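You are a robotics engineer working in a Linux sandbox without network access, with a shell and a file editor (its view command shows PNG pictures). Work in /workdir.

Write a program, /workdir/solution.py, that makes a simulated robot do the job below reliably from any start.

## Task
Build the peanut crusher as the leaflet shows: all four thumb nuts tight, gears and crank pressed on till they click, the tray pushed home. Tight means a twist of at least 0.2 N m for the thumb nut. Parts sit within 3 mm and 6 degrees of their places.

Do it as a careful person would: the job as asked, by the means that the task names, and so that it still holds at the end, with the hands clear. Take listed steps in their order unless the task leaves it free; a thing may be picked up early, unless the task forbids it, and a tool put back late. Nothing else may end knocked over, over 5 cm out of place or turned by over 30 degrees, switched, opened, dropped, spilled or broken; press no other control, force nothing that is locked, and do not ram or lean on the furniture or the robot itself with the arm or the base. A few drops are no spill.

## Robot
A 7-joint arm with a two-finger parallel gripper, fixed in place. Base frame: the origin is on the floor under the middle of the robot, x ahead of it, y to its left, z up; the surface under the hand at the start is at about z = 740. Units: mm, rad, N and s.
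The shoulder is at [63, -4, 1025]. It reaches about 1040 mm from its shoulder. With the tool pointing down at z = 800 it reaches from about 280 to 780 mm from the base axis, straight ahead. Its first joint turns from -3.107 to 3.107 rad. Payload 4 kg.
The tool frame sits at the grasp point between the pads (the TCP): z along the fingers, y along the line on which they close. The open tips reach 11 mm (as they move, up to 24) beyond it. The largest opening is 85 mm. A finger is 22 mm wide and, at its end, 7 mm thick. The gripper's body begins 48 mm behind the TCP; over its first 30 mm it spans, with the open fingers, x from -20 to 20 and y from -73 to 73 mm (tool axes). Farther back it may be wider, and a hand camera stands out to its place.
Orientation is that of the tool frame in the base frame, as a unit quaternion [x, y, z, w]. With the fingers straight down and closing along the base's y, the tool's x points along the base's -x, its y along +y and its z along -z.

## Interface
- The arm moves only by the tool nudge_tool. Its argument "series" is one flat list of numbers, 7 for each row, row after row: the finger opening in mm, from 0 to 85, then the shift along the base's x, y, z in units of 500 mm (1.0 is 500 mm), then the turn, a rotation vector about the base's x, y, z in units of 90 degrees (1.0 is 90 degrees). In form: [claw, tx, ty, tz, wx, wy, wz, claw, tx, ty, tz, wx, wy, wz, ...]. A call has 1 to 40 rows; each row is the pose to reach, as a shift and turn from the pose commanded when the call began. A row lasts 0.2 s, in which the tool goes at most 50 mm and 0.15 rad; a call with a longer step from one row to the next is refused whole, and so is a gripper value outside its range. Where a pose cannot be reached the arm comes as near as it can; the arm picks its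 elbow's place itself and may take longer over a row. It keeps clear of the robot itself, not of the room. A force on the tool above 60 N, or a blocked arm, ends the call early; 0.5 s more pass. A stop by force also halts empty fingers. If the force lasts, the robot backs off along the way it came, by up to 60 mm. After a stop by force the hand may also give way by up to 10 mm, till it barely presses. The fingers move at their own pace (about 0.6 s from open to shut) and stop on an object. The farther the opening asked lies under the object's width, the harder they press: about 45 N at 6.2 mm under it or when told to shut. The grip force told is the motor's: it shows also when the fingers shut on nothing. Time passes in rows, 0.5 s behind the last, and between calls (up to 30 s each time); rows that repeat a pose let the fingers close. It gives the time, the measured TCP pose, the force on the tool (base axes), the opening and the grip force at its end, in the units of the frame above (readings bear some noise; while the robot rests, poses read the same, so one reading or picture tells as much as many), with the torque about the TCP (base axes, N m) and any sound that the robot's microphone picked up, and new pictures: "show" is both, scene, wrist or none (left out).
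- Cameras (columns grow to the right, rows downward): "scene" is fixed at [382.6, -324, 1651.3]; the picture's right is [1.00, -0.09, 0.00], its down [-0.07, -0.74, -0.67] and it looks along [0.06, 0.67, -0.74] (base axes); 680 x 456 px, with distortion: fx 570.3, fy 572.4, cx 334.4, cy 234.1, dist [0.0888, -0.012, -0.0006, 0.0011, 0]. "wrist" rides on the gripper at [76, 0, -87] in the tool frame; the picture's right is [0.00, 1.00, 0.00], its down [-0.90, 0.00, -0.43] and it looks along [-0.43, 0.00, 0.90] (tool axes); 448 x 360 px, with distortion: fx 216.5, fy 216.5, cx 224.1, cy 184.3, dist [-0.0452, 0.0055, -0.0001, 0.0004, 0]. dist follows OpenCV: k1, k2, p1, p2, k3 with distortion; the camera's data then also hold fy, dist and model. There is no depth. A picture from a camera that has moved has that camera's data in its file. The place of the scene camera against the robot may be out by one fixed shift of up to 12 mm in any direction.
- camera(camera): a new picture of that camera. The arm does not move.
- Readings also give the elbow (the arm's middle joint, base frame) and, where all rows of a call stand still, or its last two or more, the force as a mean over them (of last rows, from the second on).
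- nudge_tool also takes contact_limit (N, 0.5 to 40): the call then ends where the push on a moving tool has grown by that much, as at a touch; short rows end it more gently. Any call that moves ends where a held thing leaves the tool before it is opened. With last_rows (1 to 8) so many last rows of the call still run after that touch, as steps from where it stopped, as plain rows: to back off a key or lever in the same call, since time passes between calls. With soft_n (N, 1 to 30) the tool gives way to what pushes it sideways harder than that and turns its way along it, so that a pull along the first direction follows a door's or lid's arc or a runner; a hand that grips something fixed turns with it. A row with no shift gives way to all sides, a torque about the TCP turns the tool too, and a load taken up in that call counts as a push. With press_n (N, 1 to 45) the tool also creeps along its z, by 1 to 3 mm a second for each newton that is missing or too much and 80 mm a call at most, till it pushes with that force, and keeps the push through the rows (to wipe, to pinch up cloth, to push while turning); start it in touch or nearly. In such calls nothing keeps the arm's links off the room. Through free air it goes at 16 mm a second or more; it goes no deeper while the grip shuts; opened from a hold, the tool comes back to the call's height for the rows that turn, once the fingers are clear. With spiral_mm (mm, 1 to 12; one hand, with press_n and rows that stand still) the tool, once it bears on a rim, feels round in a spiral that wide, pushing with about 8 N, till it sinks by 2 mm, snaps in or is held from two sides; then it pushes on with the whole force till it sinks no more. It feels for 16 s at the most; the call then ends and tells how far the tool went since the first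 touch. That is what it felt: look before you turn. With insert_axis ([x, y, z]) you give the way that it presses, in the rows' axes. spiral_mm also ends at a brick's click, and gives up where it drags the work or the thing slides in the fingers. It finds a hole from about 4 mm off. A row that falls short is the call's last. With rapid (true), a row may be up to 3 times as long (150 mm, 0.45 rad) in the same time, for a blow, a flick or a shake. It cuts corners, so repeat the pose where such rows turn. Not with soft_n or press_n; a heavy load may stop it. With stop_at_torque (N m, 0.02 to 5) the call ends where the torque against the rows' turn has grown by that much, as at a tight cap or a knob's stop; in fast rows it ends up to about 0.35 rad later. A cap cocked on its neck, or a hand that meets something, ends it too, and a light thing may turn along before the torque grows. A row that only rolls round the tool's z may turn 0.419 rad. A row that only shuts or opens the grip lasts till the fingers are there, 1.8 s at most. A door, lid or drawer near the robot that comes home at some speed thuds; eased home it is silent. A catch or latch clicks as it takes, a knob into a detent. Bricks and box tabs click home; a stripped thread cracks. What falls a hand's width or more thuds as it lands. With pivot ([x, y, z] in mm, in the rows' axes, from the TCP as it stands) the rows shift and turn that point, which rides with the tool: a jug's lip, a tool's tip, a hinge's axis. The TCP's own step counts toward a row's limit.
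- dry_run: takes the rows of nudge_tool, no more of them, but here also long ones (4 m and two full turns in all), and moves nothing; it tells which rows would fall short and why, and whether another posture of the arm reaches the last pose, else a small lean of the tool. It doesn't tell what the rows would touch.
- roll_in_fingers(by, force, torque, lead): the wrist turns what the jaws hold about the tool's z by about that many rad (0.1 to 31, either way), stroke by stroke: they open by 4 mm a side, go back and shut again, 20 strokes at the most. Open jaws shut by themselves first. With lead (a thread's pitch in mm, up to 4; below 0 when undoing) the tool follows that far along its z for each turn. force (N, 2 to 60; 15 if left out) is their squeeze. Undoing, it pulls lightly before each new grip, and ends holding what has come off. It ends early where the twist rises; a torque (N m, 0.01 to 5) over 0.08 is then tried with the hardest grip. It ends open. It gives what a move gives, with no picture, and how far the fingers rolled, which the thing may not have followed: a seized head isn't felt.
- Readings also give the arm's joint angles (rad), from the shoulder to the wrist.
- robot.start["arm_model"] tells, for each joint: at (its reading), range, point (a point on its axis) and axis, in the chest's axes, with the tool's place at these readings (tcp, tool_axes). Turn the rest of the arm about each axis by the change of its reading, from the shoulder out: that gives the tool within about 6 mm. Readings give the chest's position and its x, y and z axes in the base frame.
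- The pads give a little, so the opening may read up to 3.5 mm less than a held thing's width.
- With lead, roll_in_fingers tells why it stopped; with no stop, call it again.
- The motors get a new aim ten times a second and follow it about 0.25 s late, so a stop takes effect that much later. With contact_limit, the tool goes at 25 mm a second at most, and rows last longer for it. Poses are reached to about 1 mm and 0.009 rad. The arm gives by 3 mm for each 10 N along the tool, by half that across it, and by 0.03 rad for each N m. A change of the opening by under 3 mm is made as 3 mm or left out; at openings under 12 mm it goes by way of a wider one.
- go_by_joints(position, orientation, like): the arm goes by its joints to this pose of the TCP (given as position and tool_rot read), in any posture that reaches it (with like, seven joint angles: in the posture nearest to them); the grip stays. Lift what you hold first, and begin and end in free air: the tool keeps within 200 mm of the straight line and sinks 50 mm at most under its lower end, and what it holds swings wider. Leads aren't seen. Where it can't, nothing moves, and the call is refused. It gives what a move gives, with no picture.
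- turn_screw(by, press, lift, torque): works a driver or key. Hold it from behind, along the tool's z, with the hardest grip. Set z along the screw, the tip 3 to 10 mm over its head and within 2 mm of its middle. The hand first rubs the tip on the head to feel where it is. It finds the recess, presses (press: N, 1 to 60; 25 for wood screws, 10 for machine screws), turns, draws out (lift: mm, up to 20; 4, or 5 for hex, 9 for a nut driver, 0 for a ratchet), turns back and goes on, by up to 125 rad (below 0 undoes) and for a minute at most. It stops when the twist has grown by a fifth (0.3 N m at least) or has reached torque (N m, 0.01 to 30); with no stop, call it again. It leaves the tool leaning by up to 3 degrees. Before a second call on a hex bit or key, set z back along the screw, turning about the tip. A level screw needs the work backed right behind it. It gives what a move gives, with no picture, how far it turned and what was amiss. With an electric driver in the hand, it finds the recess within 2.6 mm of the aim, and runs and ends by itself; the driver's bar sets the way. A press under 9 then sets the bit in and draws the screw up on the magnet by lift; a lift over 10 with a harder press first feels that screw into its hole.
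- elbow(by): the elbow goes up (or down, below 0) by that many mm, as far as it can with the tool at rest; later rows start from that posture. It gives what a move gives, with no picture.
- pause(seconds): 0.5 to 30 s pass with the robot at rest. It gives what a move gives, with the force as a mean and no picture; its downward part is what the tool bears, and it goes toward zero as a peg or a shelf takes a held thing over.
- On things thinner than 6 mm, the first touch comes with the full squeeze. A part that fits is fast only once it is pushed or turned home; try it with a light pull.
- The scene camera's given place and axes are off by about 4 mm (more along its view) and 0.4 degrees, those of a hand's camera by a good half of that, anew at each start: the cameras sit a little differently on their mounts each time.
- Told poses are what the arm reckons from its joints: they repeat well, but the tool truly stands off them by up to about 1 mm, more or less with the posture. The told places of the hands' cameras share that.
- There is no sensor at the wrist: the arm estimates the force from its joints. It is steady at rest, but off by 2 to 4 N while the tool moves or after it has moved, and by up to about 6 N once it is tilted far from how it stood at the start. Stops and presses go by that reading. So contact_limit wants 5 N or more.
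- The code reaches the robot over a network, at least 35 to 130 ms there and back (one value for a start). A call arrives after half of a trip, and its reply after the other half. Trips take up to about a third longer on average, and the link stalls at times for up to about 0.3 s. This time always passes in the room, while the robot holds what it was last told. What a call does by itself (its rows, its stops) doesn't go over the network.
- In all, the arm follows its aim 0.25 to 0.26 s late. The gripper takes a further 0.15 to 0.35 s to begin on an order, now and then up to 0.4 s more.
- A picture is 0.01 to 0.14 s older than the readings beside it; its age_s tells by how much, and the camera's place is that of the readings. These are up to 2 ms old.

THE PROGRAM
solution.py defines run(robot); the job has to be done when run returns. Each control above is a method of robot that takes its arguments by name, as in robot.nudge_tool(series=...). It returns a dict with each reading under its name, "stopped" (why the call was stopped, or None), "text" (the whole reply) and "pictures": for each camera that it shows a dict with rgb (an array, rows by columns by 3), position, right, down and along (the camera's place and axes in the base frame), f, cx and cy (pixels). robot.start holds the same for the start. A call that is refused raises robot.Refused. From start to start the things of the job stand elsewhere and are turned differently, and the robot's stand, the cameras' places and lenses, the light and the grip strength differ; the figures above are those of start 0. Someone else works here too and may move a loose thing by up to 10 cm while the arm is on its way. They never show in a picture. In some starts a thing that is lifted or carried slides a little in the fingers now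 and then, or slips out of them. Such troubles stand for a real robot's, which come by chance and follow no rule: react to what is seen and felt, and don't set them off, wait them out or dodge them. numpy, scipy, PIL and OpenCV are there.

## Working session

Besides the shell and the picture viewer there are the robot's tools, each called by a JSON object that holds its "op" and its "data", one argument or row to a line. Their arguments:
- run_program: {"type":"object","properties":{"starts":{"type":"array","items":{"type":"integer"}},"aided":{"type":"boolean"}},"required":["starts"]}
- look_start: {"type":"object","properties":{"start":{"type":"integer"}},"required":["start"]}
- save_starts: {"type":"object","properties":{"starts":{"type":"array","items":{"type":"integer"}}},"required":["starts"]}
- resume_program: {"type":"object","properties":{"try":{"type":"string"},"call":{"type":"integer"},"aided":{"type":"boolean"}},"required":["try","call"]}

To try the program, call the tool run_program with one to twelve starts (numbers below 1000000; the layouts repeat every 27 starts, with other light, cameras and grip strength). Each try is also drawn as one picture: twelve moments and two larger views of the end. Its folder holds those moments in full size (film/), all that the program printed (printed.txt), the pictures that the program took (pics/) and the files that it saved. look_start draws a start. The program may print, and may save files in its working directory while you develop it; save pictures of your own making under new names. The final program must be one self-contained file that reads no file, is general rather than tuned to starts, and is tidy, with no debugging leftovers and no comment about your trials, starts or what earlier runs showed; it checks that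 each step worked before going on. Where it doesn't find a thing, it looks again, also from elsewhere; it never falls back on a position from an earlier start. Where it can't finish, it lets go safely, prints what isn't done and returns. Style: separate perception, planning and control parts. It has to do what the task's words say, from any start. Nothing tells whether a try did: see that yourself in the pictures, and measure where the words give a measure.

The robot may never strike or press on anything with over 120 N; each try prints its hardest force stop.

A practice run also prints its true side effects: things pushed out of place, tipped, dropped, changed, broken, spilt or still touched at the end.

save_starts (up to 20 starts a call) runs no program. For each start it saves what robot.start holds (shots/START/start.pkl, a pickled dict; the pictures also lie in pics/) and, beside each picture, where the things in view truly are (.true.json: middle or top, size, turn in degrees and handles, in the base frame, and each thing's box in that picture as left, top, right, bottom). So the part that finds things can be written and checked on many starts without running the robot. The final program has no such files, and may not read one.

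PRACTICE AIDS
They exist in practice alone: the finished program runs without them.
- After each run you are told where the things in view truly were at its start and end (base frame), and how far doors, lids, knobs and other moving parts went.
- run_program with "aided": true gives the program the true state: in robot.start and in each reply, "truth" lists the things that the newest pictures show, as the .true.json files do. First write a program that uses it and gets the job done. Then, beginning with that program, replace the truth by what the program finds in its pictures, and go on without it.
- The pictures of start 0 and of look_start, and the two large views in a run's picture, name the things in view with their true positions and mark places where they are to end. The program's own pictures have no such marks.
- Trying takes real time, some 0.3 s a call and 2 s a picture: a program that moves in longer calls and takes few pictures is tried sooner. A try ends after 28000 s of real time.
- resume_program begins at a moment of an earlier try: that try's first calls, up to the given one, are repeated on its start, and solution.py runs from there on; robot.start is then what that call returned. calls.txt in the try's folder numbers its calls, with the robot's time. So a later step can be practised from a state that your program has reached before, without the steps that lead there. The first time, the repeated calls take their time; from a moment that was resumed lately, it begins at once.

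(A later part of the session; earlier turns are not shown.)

```bash
cd /workdir && ls -la . src dev
```

```text
.:
total 56
drwxr-xr-x  8 agent agent 4096 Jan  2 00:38 .
drwxr-xr-x 22 root  root  4096 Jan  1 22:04 ..
drwxr-xr-x  2 agent agent 4096 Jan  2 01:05 dev
-rw-r--r--  1 agent agent  264 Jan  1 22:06 dump.py
-rw-r--r--  1 agent agent  893 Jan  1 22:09 dump2.py
drwxr-xr-x  2 agent agent 4096 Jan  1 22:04 pics
drwxr-xr-x 27 agent agent 4096 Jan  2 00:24 runs
drwxr-xr-x 42 agent agent 4096 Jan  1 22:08 shots
-rw-r--r--  1 agent agent 4824 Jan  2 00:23 solution.py
drwxr-xr-x  2 agent agent 4096 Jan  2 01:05 src
drwxr-xr-x  3 agent agent 4096 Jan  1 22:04 start0

dev:
total 176
drwxr-xr-x 2 agent agent 4096 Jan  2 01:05 .
drwxr-xr-x 8 agent agent 4096 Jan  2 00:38 ..
-rw-r--r-- 1 agent agent 2593 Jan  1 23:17 base.py
-rw-r--r-- 1 agent agent 1769 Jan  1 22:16 crop.py
-rw-r--r-- 1 agent agent  747 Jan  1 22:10 e1.py
-rw-r--r-- 1 agent agent 1460 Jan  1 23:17 e10.py
-rw-r--r-- 1 agent agent  877 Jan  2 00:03 e11.py
-rw-r--r-- 1 agent agent  837 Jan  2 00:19 e12.py
-rw-r--r-- 1 agent agent 1378 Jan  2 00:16 e13.py
-rw-r--r-- 1 agent agent  864 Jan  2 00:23 e14.py
-rw-r--r-- 1 agent agent 1066 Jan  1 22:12 e2.py
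-rw-r--r-- 1 agent agent  920 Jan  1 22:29 e3.py
-rw-r--r-- 1 agent agent  756 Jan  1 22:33 e4.py
-rw-r--r-- 1 agent agent  995 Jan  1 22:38 e5.py
-rw-r--r-- 1 agent agent  806 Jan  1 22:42 e6.py
-rw-r--r-- 1 agent agent 2374 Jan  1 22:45 e7.py
-rw-r--r-- 1 agent agent 1497 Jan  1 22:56 e8.py
-rw-r--r-- 1 agent agent  841 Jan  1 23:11 e9.py
-rw-r--r-- 1 agent agent 6286 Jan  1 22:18 fit0.py
-rw-r--r-- 1 agent agent  918 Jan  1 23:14 fk.py
-rw-r--r-- 1 agent agent 1193 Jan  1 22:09 geo.py
-rw-r--r-- 1 agent agent  176 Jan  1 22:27 he0.npy
-rw-r--r-- 1 agent agent  959 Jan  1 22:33 lay.py
-rw-r--r-- 1 agent agent 1713 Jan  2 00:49 lib.py
-rw-r--r-- 1 agent agent 1395 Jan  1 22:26 m2.py
-rw-r--r-- 1 agent agent 1011 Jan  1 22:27 m3.py
-rw-r--r-- 1 agent agent 1429 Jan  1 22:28 m4.py
-rw-r--r-- 1 agent agent 1263 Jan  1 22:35 m5.py
-rw-r--r-- 1 agent agent  913 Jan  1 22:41 m6.py
-rw-r--r-- 1 agent agent 4014 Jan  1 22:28 m_frame.py
-rw-r--r-- 1 agent agent 1652 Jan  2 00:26 map.py
-rw-r--r-- 1 agent agent  694 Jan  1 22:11 mont.py
-rw-r--r-- 1 agent agent  729 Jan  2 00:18 t1.py
-rw-r--r-- 1 agent agent 1100 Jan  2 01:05 t10.py
-rw-r--r-- 1 agent agent  427 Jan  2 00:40 t2.py
-rw-r--r-- 1 agent agent  164 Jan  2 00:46 t3.py
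-rw-r--r-- 1 agent agent  713 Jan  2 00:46 t4.py
-rw-r--r-- 1 agent agent  425 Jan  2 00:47 t5.py
-rw-r--r-- 1 agent agent 1082 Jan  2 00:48 t6.py
-rw-r--r-- 1 agent agent  875 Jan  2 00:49 t7.py
-rw-r--r-- 1 agent agent 2116 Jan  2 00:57 t8.py
-rw-r--r-- 1 agent agent  614 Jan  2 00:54 t9.py
-rw-r--r-- 1 agent agent 1367 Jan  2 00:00 x0.py

src:
total 80
drwxr-xr-x 2 agent agent  4096 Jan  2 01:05 .
drwxr-xr-x 8 agent agent  4096 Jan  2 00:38 ..
-rw-r--r-- 1 agent agent  9087 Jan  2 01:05 a_geometry.py
-rw-r--r-- 1 agent agent 12332 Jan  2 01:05 b_kit.py
-rw-r--r-- 1 agent agent 11025 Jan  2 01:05 c_view.py
-rw-r--r-- 1 agent agent 10369 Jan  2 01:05 d_find.py
-rw-r--r-- 1 agent agent 20245 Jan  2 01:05 e_plan.py
```

```bash
cd /workdir && cat src/a_geometry.py src/b_kit.py
```

```text
"""Builds the peanut crusher: blocks, rollers, bars, nuts, gears, crank, hopper and tray.

Lengths are in mm, angles in rad; a pose is a 4 x 4 matrix. The file has five parts: geometry,
the kit's models, perception, planning and control.
"""
from dataclasses import dataclass
from functools import cached_property, lru_cache
from itertools import product

import cv2
import numpy as np
from numpy.linalg import inv, norm
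from scipy.ndimage import distance_transform_edt, maximum_filter
from scipy.spatial import ConvexHull
from scipy.spatial.transform import Rotation

# ======================================================================================
# Geometry
# ======================================================================================

TABLE = 740.0
X, Y, Z = np.eye(3)
SAME = np.eye(4)
DEG = np.pi / 180


def unit(v):
    return np.asarray(v, float) / np.maximum(norm(v, axis=-1, keepdims=True), 1e-9)


def wrap(angle):
    return (angle + np.pi) % (2 * np.pi) - np.pi


def heading(v):
    return np.arctan2(v[1], v[0])


def rigid(rotation=np.eye(3), position=(0, 0, 0)):
    pose = np.eye(4)
    pose[:3, :3], pose[:3, 3] = rotation, position
    return pose


def shift(v):
    return rigid(position=v)


def turn(vector, centre=np.zeros(3)):
    """The turn by a rotation vector about a point."""
    rotation = cv2.Rodrigues(np.asarray(vector, float))[0]
    return rigid(rotation, centre - rotation @ centre)


def turn_between(a, b):
    """The rotation vector that takes the axes of pose a to those of pose b."""
    return Rotation.from_matrix(b[:3, :3] @ a[:3, :3].T).as_rotvec()


def align(a, b, centre=np.zeros(3)):
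    """The least turn that takes direction a to direction b."""
    axis = np.cross(a, b)
    square = axis if norm(axis) > 1e-6 else np.cross(a, Y if abs(a[0]) > 0.9 else X)
    return turn(unit(square) * np.arctan2(norm(axis), np.dot(a, b)), centre)


def facing(z, y, position):
    """The pose with these z and y axes."""
    z = unit(z)
    x = unit(np.cross(y, z))
    return rigid(np.column_stack([x, np.cross(z, x), z]), position)


def blend(a, b, share):
    pose = turn(turn_between(a, b) * share) @ a
    pose[:3, 3] = a[:3, 3] + (b[:3, 3] - a[:3, 3]) * share
    return pose


def apply(pose, points):
    return np.asarray(points) @ pose[:3, :3].T + pose[:3, 3]


def near(a, b, distance, angle):
    return norm(a[:3, 3] - b[:3, 3]) < distance and norm(turn_between(a, b)) < angle


def spins(axis, count):
    return [turn(axis * 2 * np.pi * k / count) for k in range(count)]


def grid(radius, step):
    """Level offsets that fill a disc."""
    line = np.arange(-int(radius / step), int(radius / step) + 1) * step
    offsets = np.array([(x, y, 0.0) for x in line for y in line])
    return offsets[norm(offsets, axis=1) <= radius + 1e-6]


@dataclass
class Solid:
    """A convex piece: its corners, its straight or round edges, and a cylinder's barrel."""
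    corners: np.ndarray
    colour: str = ''
    lines: tuple = ()
    rings: tuple = ()
    barrel: tuple = None


def taper(low, high, z, colour=''):
    """The solid between two level rectangles (x0, x1, y0, y1) at the heights z."""
    corners = np.array([(r[i], r[j], h) for r, h in zip((low, high), z)
                        for j in (2, 3) for i in (0, 1)], float)
    lines = [(corners[k], corners[k + bit]) for k in range(8) for bit in (1, 2, 4) if not k & bit]
    return Solid(corners, colour, lines)


def box(x, y, z, colour=''):
    return taper((*x, *y), (*x, *y), z, colour)


def ring(centre, axis, radius, count):
    """Points on a circle about one of the axes X, Y, Z, and the circle's direction at each."""
    u, v = np.roll(axis, 1), np.roll(axis, 2)
    angles = np.arange(count)[:, None] * 2 * np.pi / count
    outward = np.cos(angles) * u + np.sin(angles) * v
    return np.asarray(centre) + radius * outward, np.cross(axis, outward)


def cylinder(axis, radius, span, colour='', through=(0, 0, 0), sharp=True):
    ends = [np.asarray(through) + axis * s for s in span]
    corners = np.vstack([ring(end, axis, radius, 16)[0] for end in ends])
    rings = [(end, axis, radius) for end in ends] if sharp else ()
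    return Solid(corners, colour, (), rings, (*ends, radius))


class Shape:
    """A union of convex solids; holes are given as rings (centre, axis, radius)."""

    def __init__(self, solids, holes=(), step=2.0):
        self.solids, self.holes, self.step = solids, holes, step
        self.hulls = [ConvexHull(solid.corners) for solid in solids]
        planes = [np.unique(hull.equations.round(5), axis=0) for hull in self.hulls]
        self.planes = np.vstack(planes)
        self.firsts = np.cumsum([0] + [len(p) for p in planes[:-1]])
        self.corners = np.vstack([solid.corners for solid in solids])
        self.centre, self.half = (self.corners.min(0) + self.corners.max(0)) / 2, np.ptp(self.corners, axis=0) / 2
        self.radius = norm(self.corners - self.centre, axis=1).max()

    def distance(self, points):
        """How far points lie outside; somewhat too little near corners."""
        heights = points @ self.planes[:, :3].T + self.planes[:, 3]
        return np.maximum.reduceat(heights, self.firsts, axis=1).min(axis=1)

    def boxes(self, points, margin):
        """Which points lie in the shape's bounding box, widened by the margin."""
        return (abs(points - self.centre) < self.half + margin).all(axis=-1)

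    def hides(self, points, eye):
        """Which points the shape hides from the eye."""
        sight = eye - points
        nearest = np.clip(((self.centre - points) * sight).sum(1) / (sight ** 2).sum(1), 0, 1)
        hidden = norm(points + nearest[:, None] * sight - self.centre, axis=1) < self.radius
        if hidden.any():
            slopes = sight[hidden] @ self.planes[:, :3].T + 1e-9
            crossings = -(points[hidden] @ self.planes[:, :3].T + self.planes[:, 3] + 0.1) / slopes
            enter = np.maximum.reduceat(np.where(slopes < 0, crossings, 0), self.firsts, axis=1)
            leave = np.minimum.reduceat(np.where(slopes > 0, crossings, 1), self.firsts, axis=1)
            hidden[hidden] = (enter < leave).any(axis=1)
        return hidden

    @cached_property
    def skin(self):
        """Points all over the surface, and the colour at each."""
        spacing, points, colours = 2 * self.step, [], []
        for solid, hull in zip(self.solids, self.hulls):
            patches = [solid.corners]
            for triangle in solid.corners[hull.simplices]:
                n = int(np.ptp(triangle, axis=0).max() / spacing * 1.5) + 1
                i, j = np.tril_indices(n + 1)
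                patches.append(np.column_stack([n - i, i - j, j]) @ triangle / n)
            patch = np.vstack(patches)
            kept = np.unique(np.round(patch / spacing), axis=0, return_index=True)[1]
            points.append(patch[np.union1d(kept, range(len(solid.corners)))])
            colours += [solid.colour] * len(points[-1])
        return np.vstack(points), np.array(colours)

    @cached_property
    def creases(self):
        """Points on the sharp edges, and the edges' directions there."""
        def circle(centre, axis, radius):
            return ring(centre, axis, radius, max(8, int(2 * np.pi * radius / self.step)))

        pieces = [circle(*r) for solid in self.solids for r in solid.rings]
        for a, b in (line for solid in self.solids for line in solid.lines):
            n = max(1, int(norm(b - a) / self.step))
            shares = (np.arange(n)[:, None] + 0.5) / n
            pieces.append((a + shares * (b - a), np.tile(unit(b - a), (n, 1))))
        points, along = (np.vstack(part) for part in zip(*pieces))
        u = unit(np.cross(along, (0.3, 0.5, 0.8)))
        v = np.cross(along, u)
        buried = np.mean([self.distance(points + 0.4 * (np.cos(a) * u + np.sin(a) * v)) < 0
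                          for a in np.arange(36) * 10 * DEG], axis=0)
        sharp = (abs(buried - 0.5) > 0.06) & (buried < 0.9)
        once = np.unique(points[sharp].round(1), axis=0, return_index=True)[1]
        pieces = [(points[sharp][once], along[sharp][once])] + [circle(*h) for h in self.holes]
        return tuple(np.vstack(part) for part in zip(*pieces))

    def outline(self, eye):
        """The sharp edges and the flanks of the round pieces that show from the eye."""
        pieces = [self.creases]
        for a, b, radius in (solid.barrel for solid in self.solids if solid.barrel):
            axis, n = unit(b - a), max(1, int(norm(b - a) / self.step))
            toward = eye - a - axis * np.dot(eye - a, axis)
            lean = min(radius / max(norm(toward), 1e-6), 1.0)
            middle = a + (np.arange(n)[:, None] + 0.5) / n * (b - a) + radius * lean * unit(toward)
            aside = radius * np.sqrt(1 - lean ** 2) * np.cross(axis, unit(toward))
            pieces += [(middle + side * aside, np.tile(axis, (n, 1))) for side in (1, -1)]
        points, along = (np.vstack(part) for part in zip(*pieces))
        shown = ~self.hides(points, eye)
        return points[shown], along[shown]


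# ======================================================================================
# The hand and the kit
# ======================================================================================
# The frame's axes: x toward the gears, y toward the yellow stop, z up from the table.

SIDES = (1, -1)
QUARTERS = list(product(SIDES, SIDES))
WALL_X, STUD_Y, SHAFT_Y, SHAFT_Z = 50.5, 48.0, 18.7, 101.0


def span(side, near, far):
    return side * near, side * far


def tip_reach(opening):
    """How far the fingertips stand beyond the TCP."""
    return np.sqrt(57.5 ** 2 - (opening / 2 - 5.5) ** 2) - 33


WRIST = Shape([cylinder(Z, 39, (-250, -85)), cylinder(Z, 47, (-350, -250)),
               box((-55, -32), (-20, 20), (-120, -83)), box((62, 98), (-15, 15), (-145, -84)),
               box((38, 78), (-48, 48), (-168, -145))], step=6)


@lru_cache(None)
def hand_shape(opening):
    """The gripper in the tool's axes; the camera and the arm's end behind it are WRIST."""
    tip, gap = tip_reach(opening), opening / 2
    solids = [box((-20, 20), (-38, 38), (-100, -48))]
    for s in SIDES:
        solids += [box((-11, 11), span(s, gap, gap + 6.7), (tip - 37.5, tip)),
                   taper((-8, 8, *span(s, gap, gap + 14)), (-8, 8, *span(s, gap, gap + 10)),
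                         (tip - 20, tip - 5)),
                   box((-9, 9), span(s, gap, gap + 15), (tip - 42, tip - 20)),
                   box((-14, 14), span(s, gap, gap + 28), (tip - 55, tip - 40)),
                   taper((-20, 20, *span(s, 6, 62 + gap / 4)), (-20, 20, *span(s, gap, gap + 30)),
                         (-90, tip - 48))]
    return Shape(solids, step=3)


def frame_shape():
    solids = [box((-85, 85), (-75, 75), (0, 12), 'green'),
              box((-43, 43), (62.7, 68.5), (12, 60), 'yellow')]
    for s in SIDES:
        wall = span(s, 43.5, 57.5)
        solids += [box(wall, (-62.5, 62.5), (12, 88), 'green')]
        solids += [box(wall, y, (88, 111.3), 'green') for y in ((-62.5, -31.4), (-6, 6), (31.4, 62.5))]
    solids += [cylinder(Z, 3, (111.3, 131), through=(s * WALL_X, t * STUD_Y, 0)) for s, t in QUARTERS]
    return Shape(solids, step=4)


def block_shape():
    solids = [box((-10.5, 10.5), (-12.15, 12.15), (0, 8), 'brass')]
    for s in SIDES:
        cheek = (-10.5, 10.5, *span(s, 5.55, 12.15))
        solids += [taper(cheek, cheek, (8, 20.4), 'brass'),
                   taper(cheek, (-10.5, 10.5, *span(s, 7.5, 12.15)), (20.4, 24), 'brass')]
    solids += [box(span(s, 7.7, 10.5), span(t, 12.15, 15), (0, 24), 'brass') for s, t in QUARTERS]
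    return Shape(solids, step=1.5)


def roller_shape(colour, crank_end):
    solids = [cylinder(X, 17.5, (-38, 38), colour), cylinder(X, 5, (-61, -38)),
              cylinder(X, 5, (38, 62.5)), cylinder(X, 8, (62.5, 65)), cylinder(X, 5, (65, 77))]
    return Shape(solids + [cylinder(X, 3.9, (77, 94))] * crank_end)


def bar_shape():
    holes = [((0, s * STUD_Y, z), Z, 3.75) for s in SIDES for z in (0, 12)]
    return Shape([box((-8, 8), (-62, 62), (0, 12), 'red'), cylinder(Z, 3, (12, 21.5))], holes)


def nut_shape():
    solids = [cylinder(Z, 12.1, (5, 15), 'black'), cylinder(Z, 7, (0, 5), 'black')]
    return Shape(solids, [((0, 0, z), Z, 3.35) for z in (0, 15)], step=1.2)


def gear_shape(radius, colour):
    bore = [((0, 0, z), Z, 5.25) for z in (-6, 6)]
    return Shape([cylinder(Z, radius, (-6, 6), colour)], bore, step=1.5)


def crank_shape():
    solids = [cylinder(X, 10, (0, 16)), box((0, 5), (6, 66), (-8, 8)),
              cylinder(X, 9.5, (14, 47), 'wood', (0, 57, 0), sharp=False),
              cylinder(X, 6, (5, 52), 'wood', (0, 57, 0), sharp=False)]
    return Shape(solids, [((x, 0, 0), X, 4.2) for x in (0, 16)], step=1.5)


def walls(low, high, z, thickness, colour=''):
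    """Four walls between two rectangles, each given by its outer half sizes."""
    def long_wall(s, a, b):
        return (-a, a, *span(s, b - thickness, b))

    def short_wall(s, a, b):
        return (*span(s, a - thickness, a), -b, b)

    return [taper(wall(s, *low), wall(s, *high), z, colour)
            for s in SIDES for wall in (long_wall, short_wall)]


def hopper_shape():
    throat, rim = (38.7, 17.2), (62.2, 48.2)
    solids = walls(throat, throat, (0, 14), 3.2) + walls(throat, rim, (14, 61.4), 3.2)
    solids += walls(rim, rim, (61.4, 81), 3.2) + [box(span(s, 38.7, 61), (-12, 12), (0, 4)) for s in SIDES]
    return Shape(solids, step=3)


def tray_shape():
    solids = [box((-41, 41), (-57.5, 57.5), (0, 2.5), 'orange'),
              box((-5.75, 5.75), (-84, -57.5), (20, 36), 'orange')]
    return Shape(solids + walls((41, 57.5), (41, 57.5), (0, 40), 2.3, 'orange'), step=3)


LEAFLET = Shape([taper((-208, 208, 0, 140), (-208, 208, 124, 140), (0, 279)),
                 Solid(taper((-200, 200, 1, 3), (-200, 200, 6, 8), (4, 15)).corners, 'white')], step=8)
ROLLER_REST = Shape([box((-36, 36), (-65, 65), (0, 12), 'wood')], step=4)


@dataclass(eq=False)
class Pinch:
    """A place to grip, in the part's axes: its middle, the line of closing and the width."""
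    centre: tuple
    axis: np.ndarray
    width: float

    def holds(self, approach, depth, leans=(0,)):
        """Holds whose fingers point along approach, leaning about the line of closing."""
        for lean, side in product(np.multiply(leans, DEG), SIDES):
            z = turn(self.axis * lean)[:3, :3] @ approach
            aside = np.clip(8 * lean, -6, 6)
            beyond = (depth - (11 - abs(aside)) * abs(np.sin(lean))) / np.cos(lean) - tip_reach(self.width)
            position = self.centre + z * beyond + np.cross(self.axis, z) * aside
            yield Hold(facing(z, side * self.axis, position), self.width)


@dataclass(eq=False)
class Hold:
    """The tool's pose in the part's axes, and the width between the pads."""
    tool: np.ndarray
    width: float


@dataclass(eq=False)
class Kind:
    name: str
    shape: Shape
    colour: str         # by which it is noticed, if it has one
    ups: list           # its own directions that can point up at rest; first, as it is laid out
    twins: list         # turns about its origin that leave it the same
    pinches: list       # where it can be gripped to move it about
    holds: list = ()    # the holds in which it can be fitted, the best first
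    seats: list = ()    # its places, in the frame's axes
    rolls: list = ()    # further turns that it may have at its place
    way_in: np.ndarray = None    # the last stretch to its place, in the frame's axes
    depth: float = 0    # the part of that stretch in which it is guided
    good_ups: int = 1   # how many of the ups it can be fitted from


def round_pinches(axis, centre, width):
    across = np.roll(axis, 1)
    return [Pinch(centre, spin[:3, :3] @ across, width) for spin in spins(axis, 24)[:12]]


def roller_kind(name, colour, y):
    pinches = round_pinches(X, (2, 0, 0), 35)
    holds = [*pinches[0].holds(-Z, 7), *pinches[0].holds(-Z, 4.5)]
    return Kind(name, roller_shape(colour, y < 0), colour, [Z], spins(X, 36), pinches, holds,
                [shift((0, y, SHAFT_Z))], way_in=-30 * Z, depth=16)


def gear_kind(name, radius, width, colour, y, depth):
    pinches = round_pinches(Z, (0, 0, 0), width)
    twins = [spin @ flip for spin in spins(Z, 24) for flip in spins(X, 2)]
    return Kind(name, gear_shape(radius, colour), colour, [Z, X], twins, pinches,
                list(pinches[0].holds(-Z, 4))[:1], [shift((72.5, y, SHAFT_Z)) @ turn(Y * np.pi / 2)],
                way_in=-(depth + 14) * X, depth=depth)


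HALF_TURNS = spins(Z, 2)
FRAME = Kind('frame', frame_shape(), 'green', [Z], [SAME],
             [Pinch((s * WALL_X, 0, 92), X, 14) for s in SIDES])
BLOCK = Kind('bearing block', block_shape(), 'brass', [Z, Y, X, -Z], HALF_TURNS,
             [Pinch((0, 0, 12), X, 21), Pinch((0, 0, 12), Y, 30), Pinch((0, 0, 12), Z, 24)],
             list(Pinch((0, 0, 12), X, 21).holds(-Z, 8, (0, 15, -15))),
             [shift((s * WALL_X, t * SHAFT_Y, 88)) for s, t in QUARTERS], way_in=-35 * Z, depth=23.3)
SILVER = roller_kind('long silver roller', '', -SHAFT_Y)
BLACK = roller_kind('short black roller', 'black', SHAFT_Y)
BAR = Kind('clamp bar', bar_shape(), 'red', [Z, X], HALF_TURNS,
           [Pinch((0, y, 6), X, 16) for y in (0, 25, -25)] + [Pinch((0, y, 6), Z, 12) for y in (16, -16)],
           list(Pinch((0, 0, 8), X, 16).holds(-Z, 2.2)),
           [shift((s * WALL_X, 0, 112)) for s in SIDES], way_in=-31 * Z, depth=19)
NUT = Kind('thumb nut', nut_shape(), 'black', [Z, -Z, X], spins(Z, 24), round_pinches(Z, (0, 0, 10), 24.4),
           list(Pinch((0, 0, 10), X, 24.4).holds(-Z, 6))[:1],
           [shift((s * WALL_X, t * STUD_Y, 124)) for s, t in QUARTERS], way_in=-19 * Z, depth=7)
WHITE = gear_kind('small white gear', 14.8, 28.5, 'white', -SHAFT_Y, 27.5)
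BLUE = gear_kind('large blue gear', 22.0, 42.0, 'blue', SHAFT_Y, 10.5)
CRANK = Kind('crank', crank_shape(), 'wood', [Z, -Z, X], [SAME],
             [Pinch((17, 0, 0), Y, 20), Pinch((2.5, 30, 0), X, 5), Pinch((28, 57, 0), Y, 19)],
             [hold for z in (Z, -Z) for hold in Pinch((17, 0, 0), Y, 20).holds(z, 6)],
             [shift((80, -SHAFT_Y, SHAFT_Z))], spins(X, 24), way_in=-28 * X, depth=14, good_ups=2)
HOPPER = Kind('hopper', hopper_shape(), '', [Z, unit((0, 61.4, -36)), Y, X, -Z], HALF_TURNS,
              [Pinch((x, s * 46.6, 73), Y, 3.2) for s in SIDES for x in (0, 30, -30)]
              + [Pinch((s * 60.6, y, 73), X, 3.2) for s in SIDES for y in (0, 22, -22)],
              list(Pinch((0, 46.6, 73), Y, 3.2).holds(-Z, 8, (0, 15, -15))),
              [shift((0, 0, 124))], way_in=-28 * Z, depth=9.5)
TRAY = Kind('catch tray', tray_shape(), 'orange', [Z, X, -Z], [SAME],
            [Pinch((0, -73, 28), X, 11.5), Pinch((0, 56.3, 28), Y, 2.3)]
            + [Pinch((s * 39.8, y, 28), X, 2.3) for s in SIDES for y in (0, 30, -30)],
            list(Pinch((0, -75, 28), X, 11.5).holds(-Z, 10, (25, 35, 45))),
            [shift((0, 5.2, 12))], way_in=145 * Y - 8 * Z, depth=125)
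STEPS = [BLOCK, BLACK, SILVER, BAR, NUT, WHITE, BLUE, CRANK, HOPPER, TRAY]
PRESSED = (WHITE, BLUE, CRANK)


@dataclass(eq=False)
class Thing:
    """Something on the table; once it has a seat, it is part of the crusher."""
    shape: Shape
    pose: np.ndarray
    kind: Kind = None
    seat: np.ndarray = None

    @property
    def centre(self):
        return apply(self.pose, self.shape.centre)

    @property
    def skin(self):
        return apply(self.pose, self.shape.skin[0])

    @property
    def loose(self):
        return self.kind in STEPS and self.seat is None


class Bench:
    """What stands where on the table."""

    def __init__(self, centre):
        self.centre, self.things, self.frame = centre, [], None
        self.top = self.fence = None

    def others(self, *things):
        return [thing for thing in self.things if thing not in things]

    def of_kind(self, kind):
        return [thing for thing in self.things if thing.kind is kind]

    def place_frame(self, pose):
        self.frame.pose = pose
        for thing in self.things:
            if thing.seat is not None:
                thing.pose = pose @ thing.seat

    def mark_out(self):
        """Takes the area round all things as table top, and its surroundings as free of walls."""
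        corners = np.vstack([apply(thing.pose, thing.shape.corners)[:, :2] for thing in self.things])
        self.top = ConvexHull(corners).equations
        self.fence = ConvexHull(np.vstack([corners, (0, 0)])).equations - (0, 0, 100)

    def floor(self, spot):
        """The height of what a loose thing would lie on."""
        for thing in self.things:
            if thing.shape in (FRAME.shape, ROLLER_REST):
                if thing.shape.distance(apply(inv(thing.pose), [(*spot[:2], TABLE + 6)]))[0] < 0:
                    return TABLE + 12
        return TABLE


def within(outline, points):
    return (points[..., :2] @ outline[:, :2].T + outline[:, 2]).max(axis=-1) < 0


def resting(shape, turned, spot, floor=TABLE):
    """The pose in which the shape, turned so, lies on the floor with its middle over the spot."""
    rotation = turned[:3, :3]
    middle, lowest = rotation @ shape.centre, (shape.corners @ rotation[2]).min()
    return rigid(rotation, (spot[0] - middle[0], spot[1] - middle[1], floor - lowest))
```

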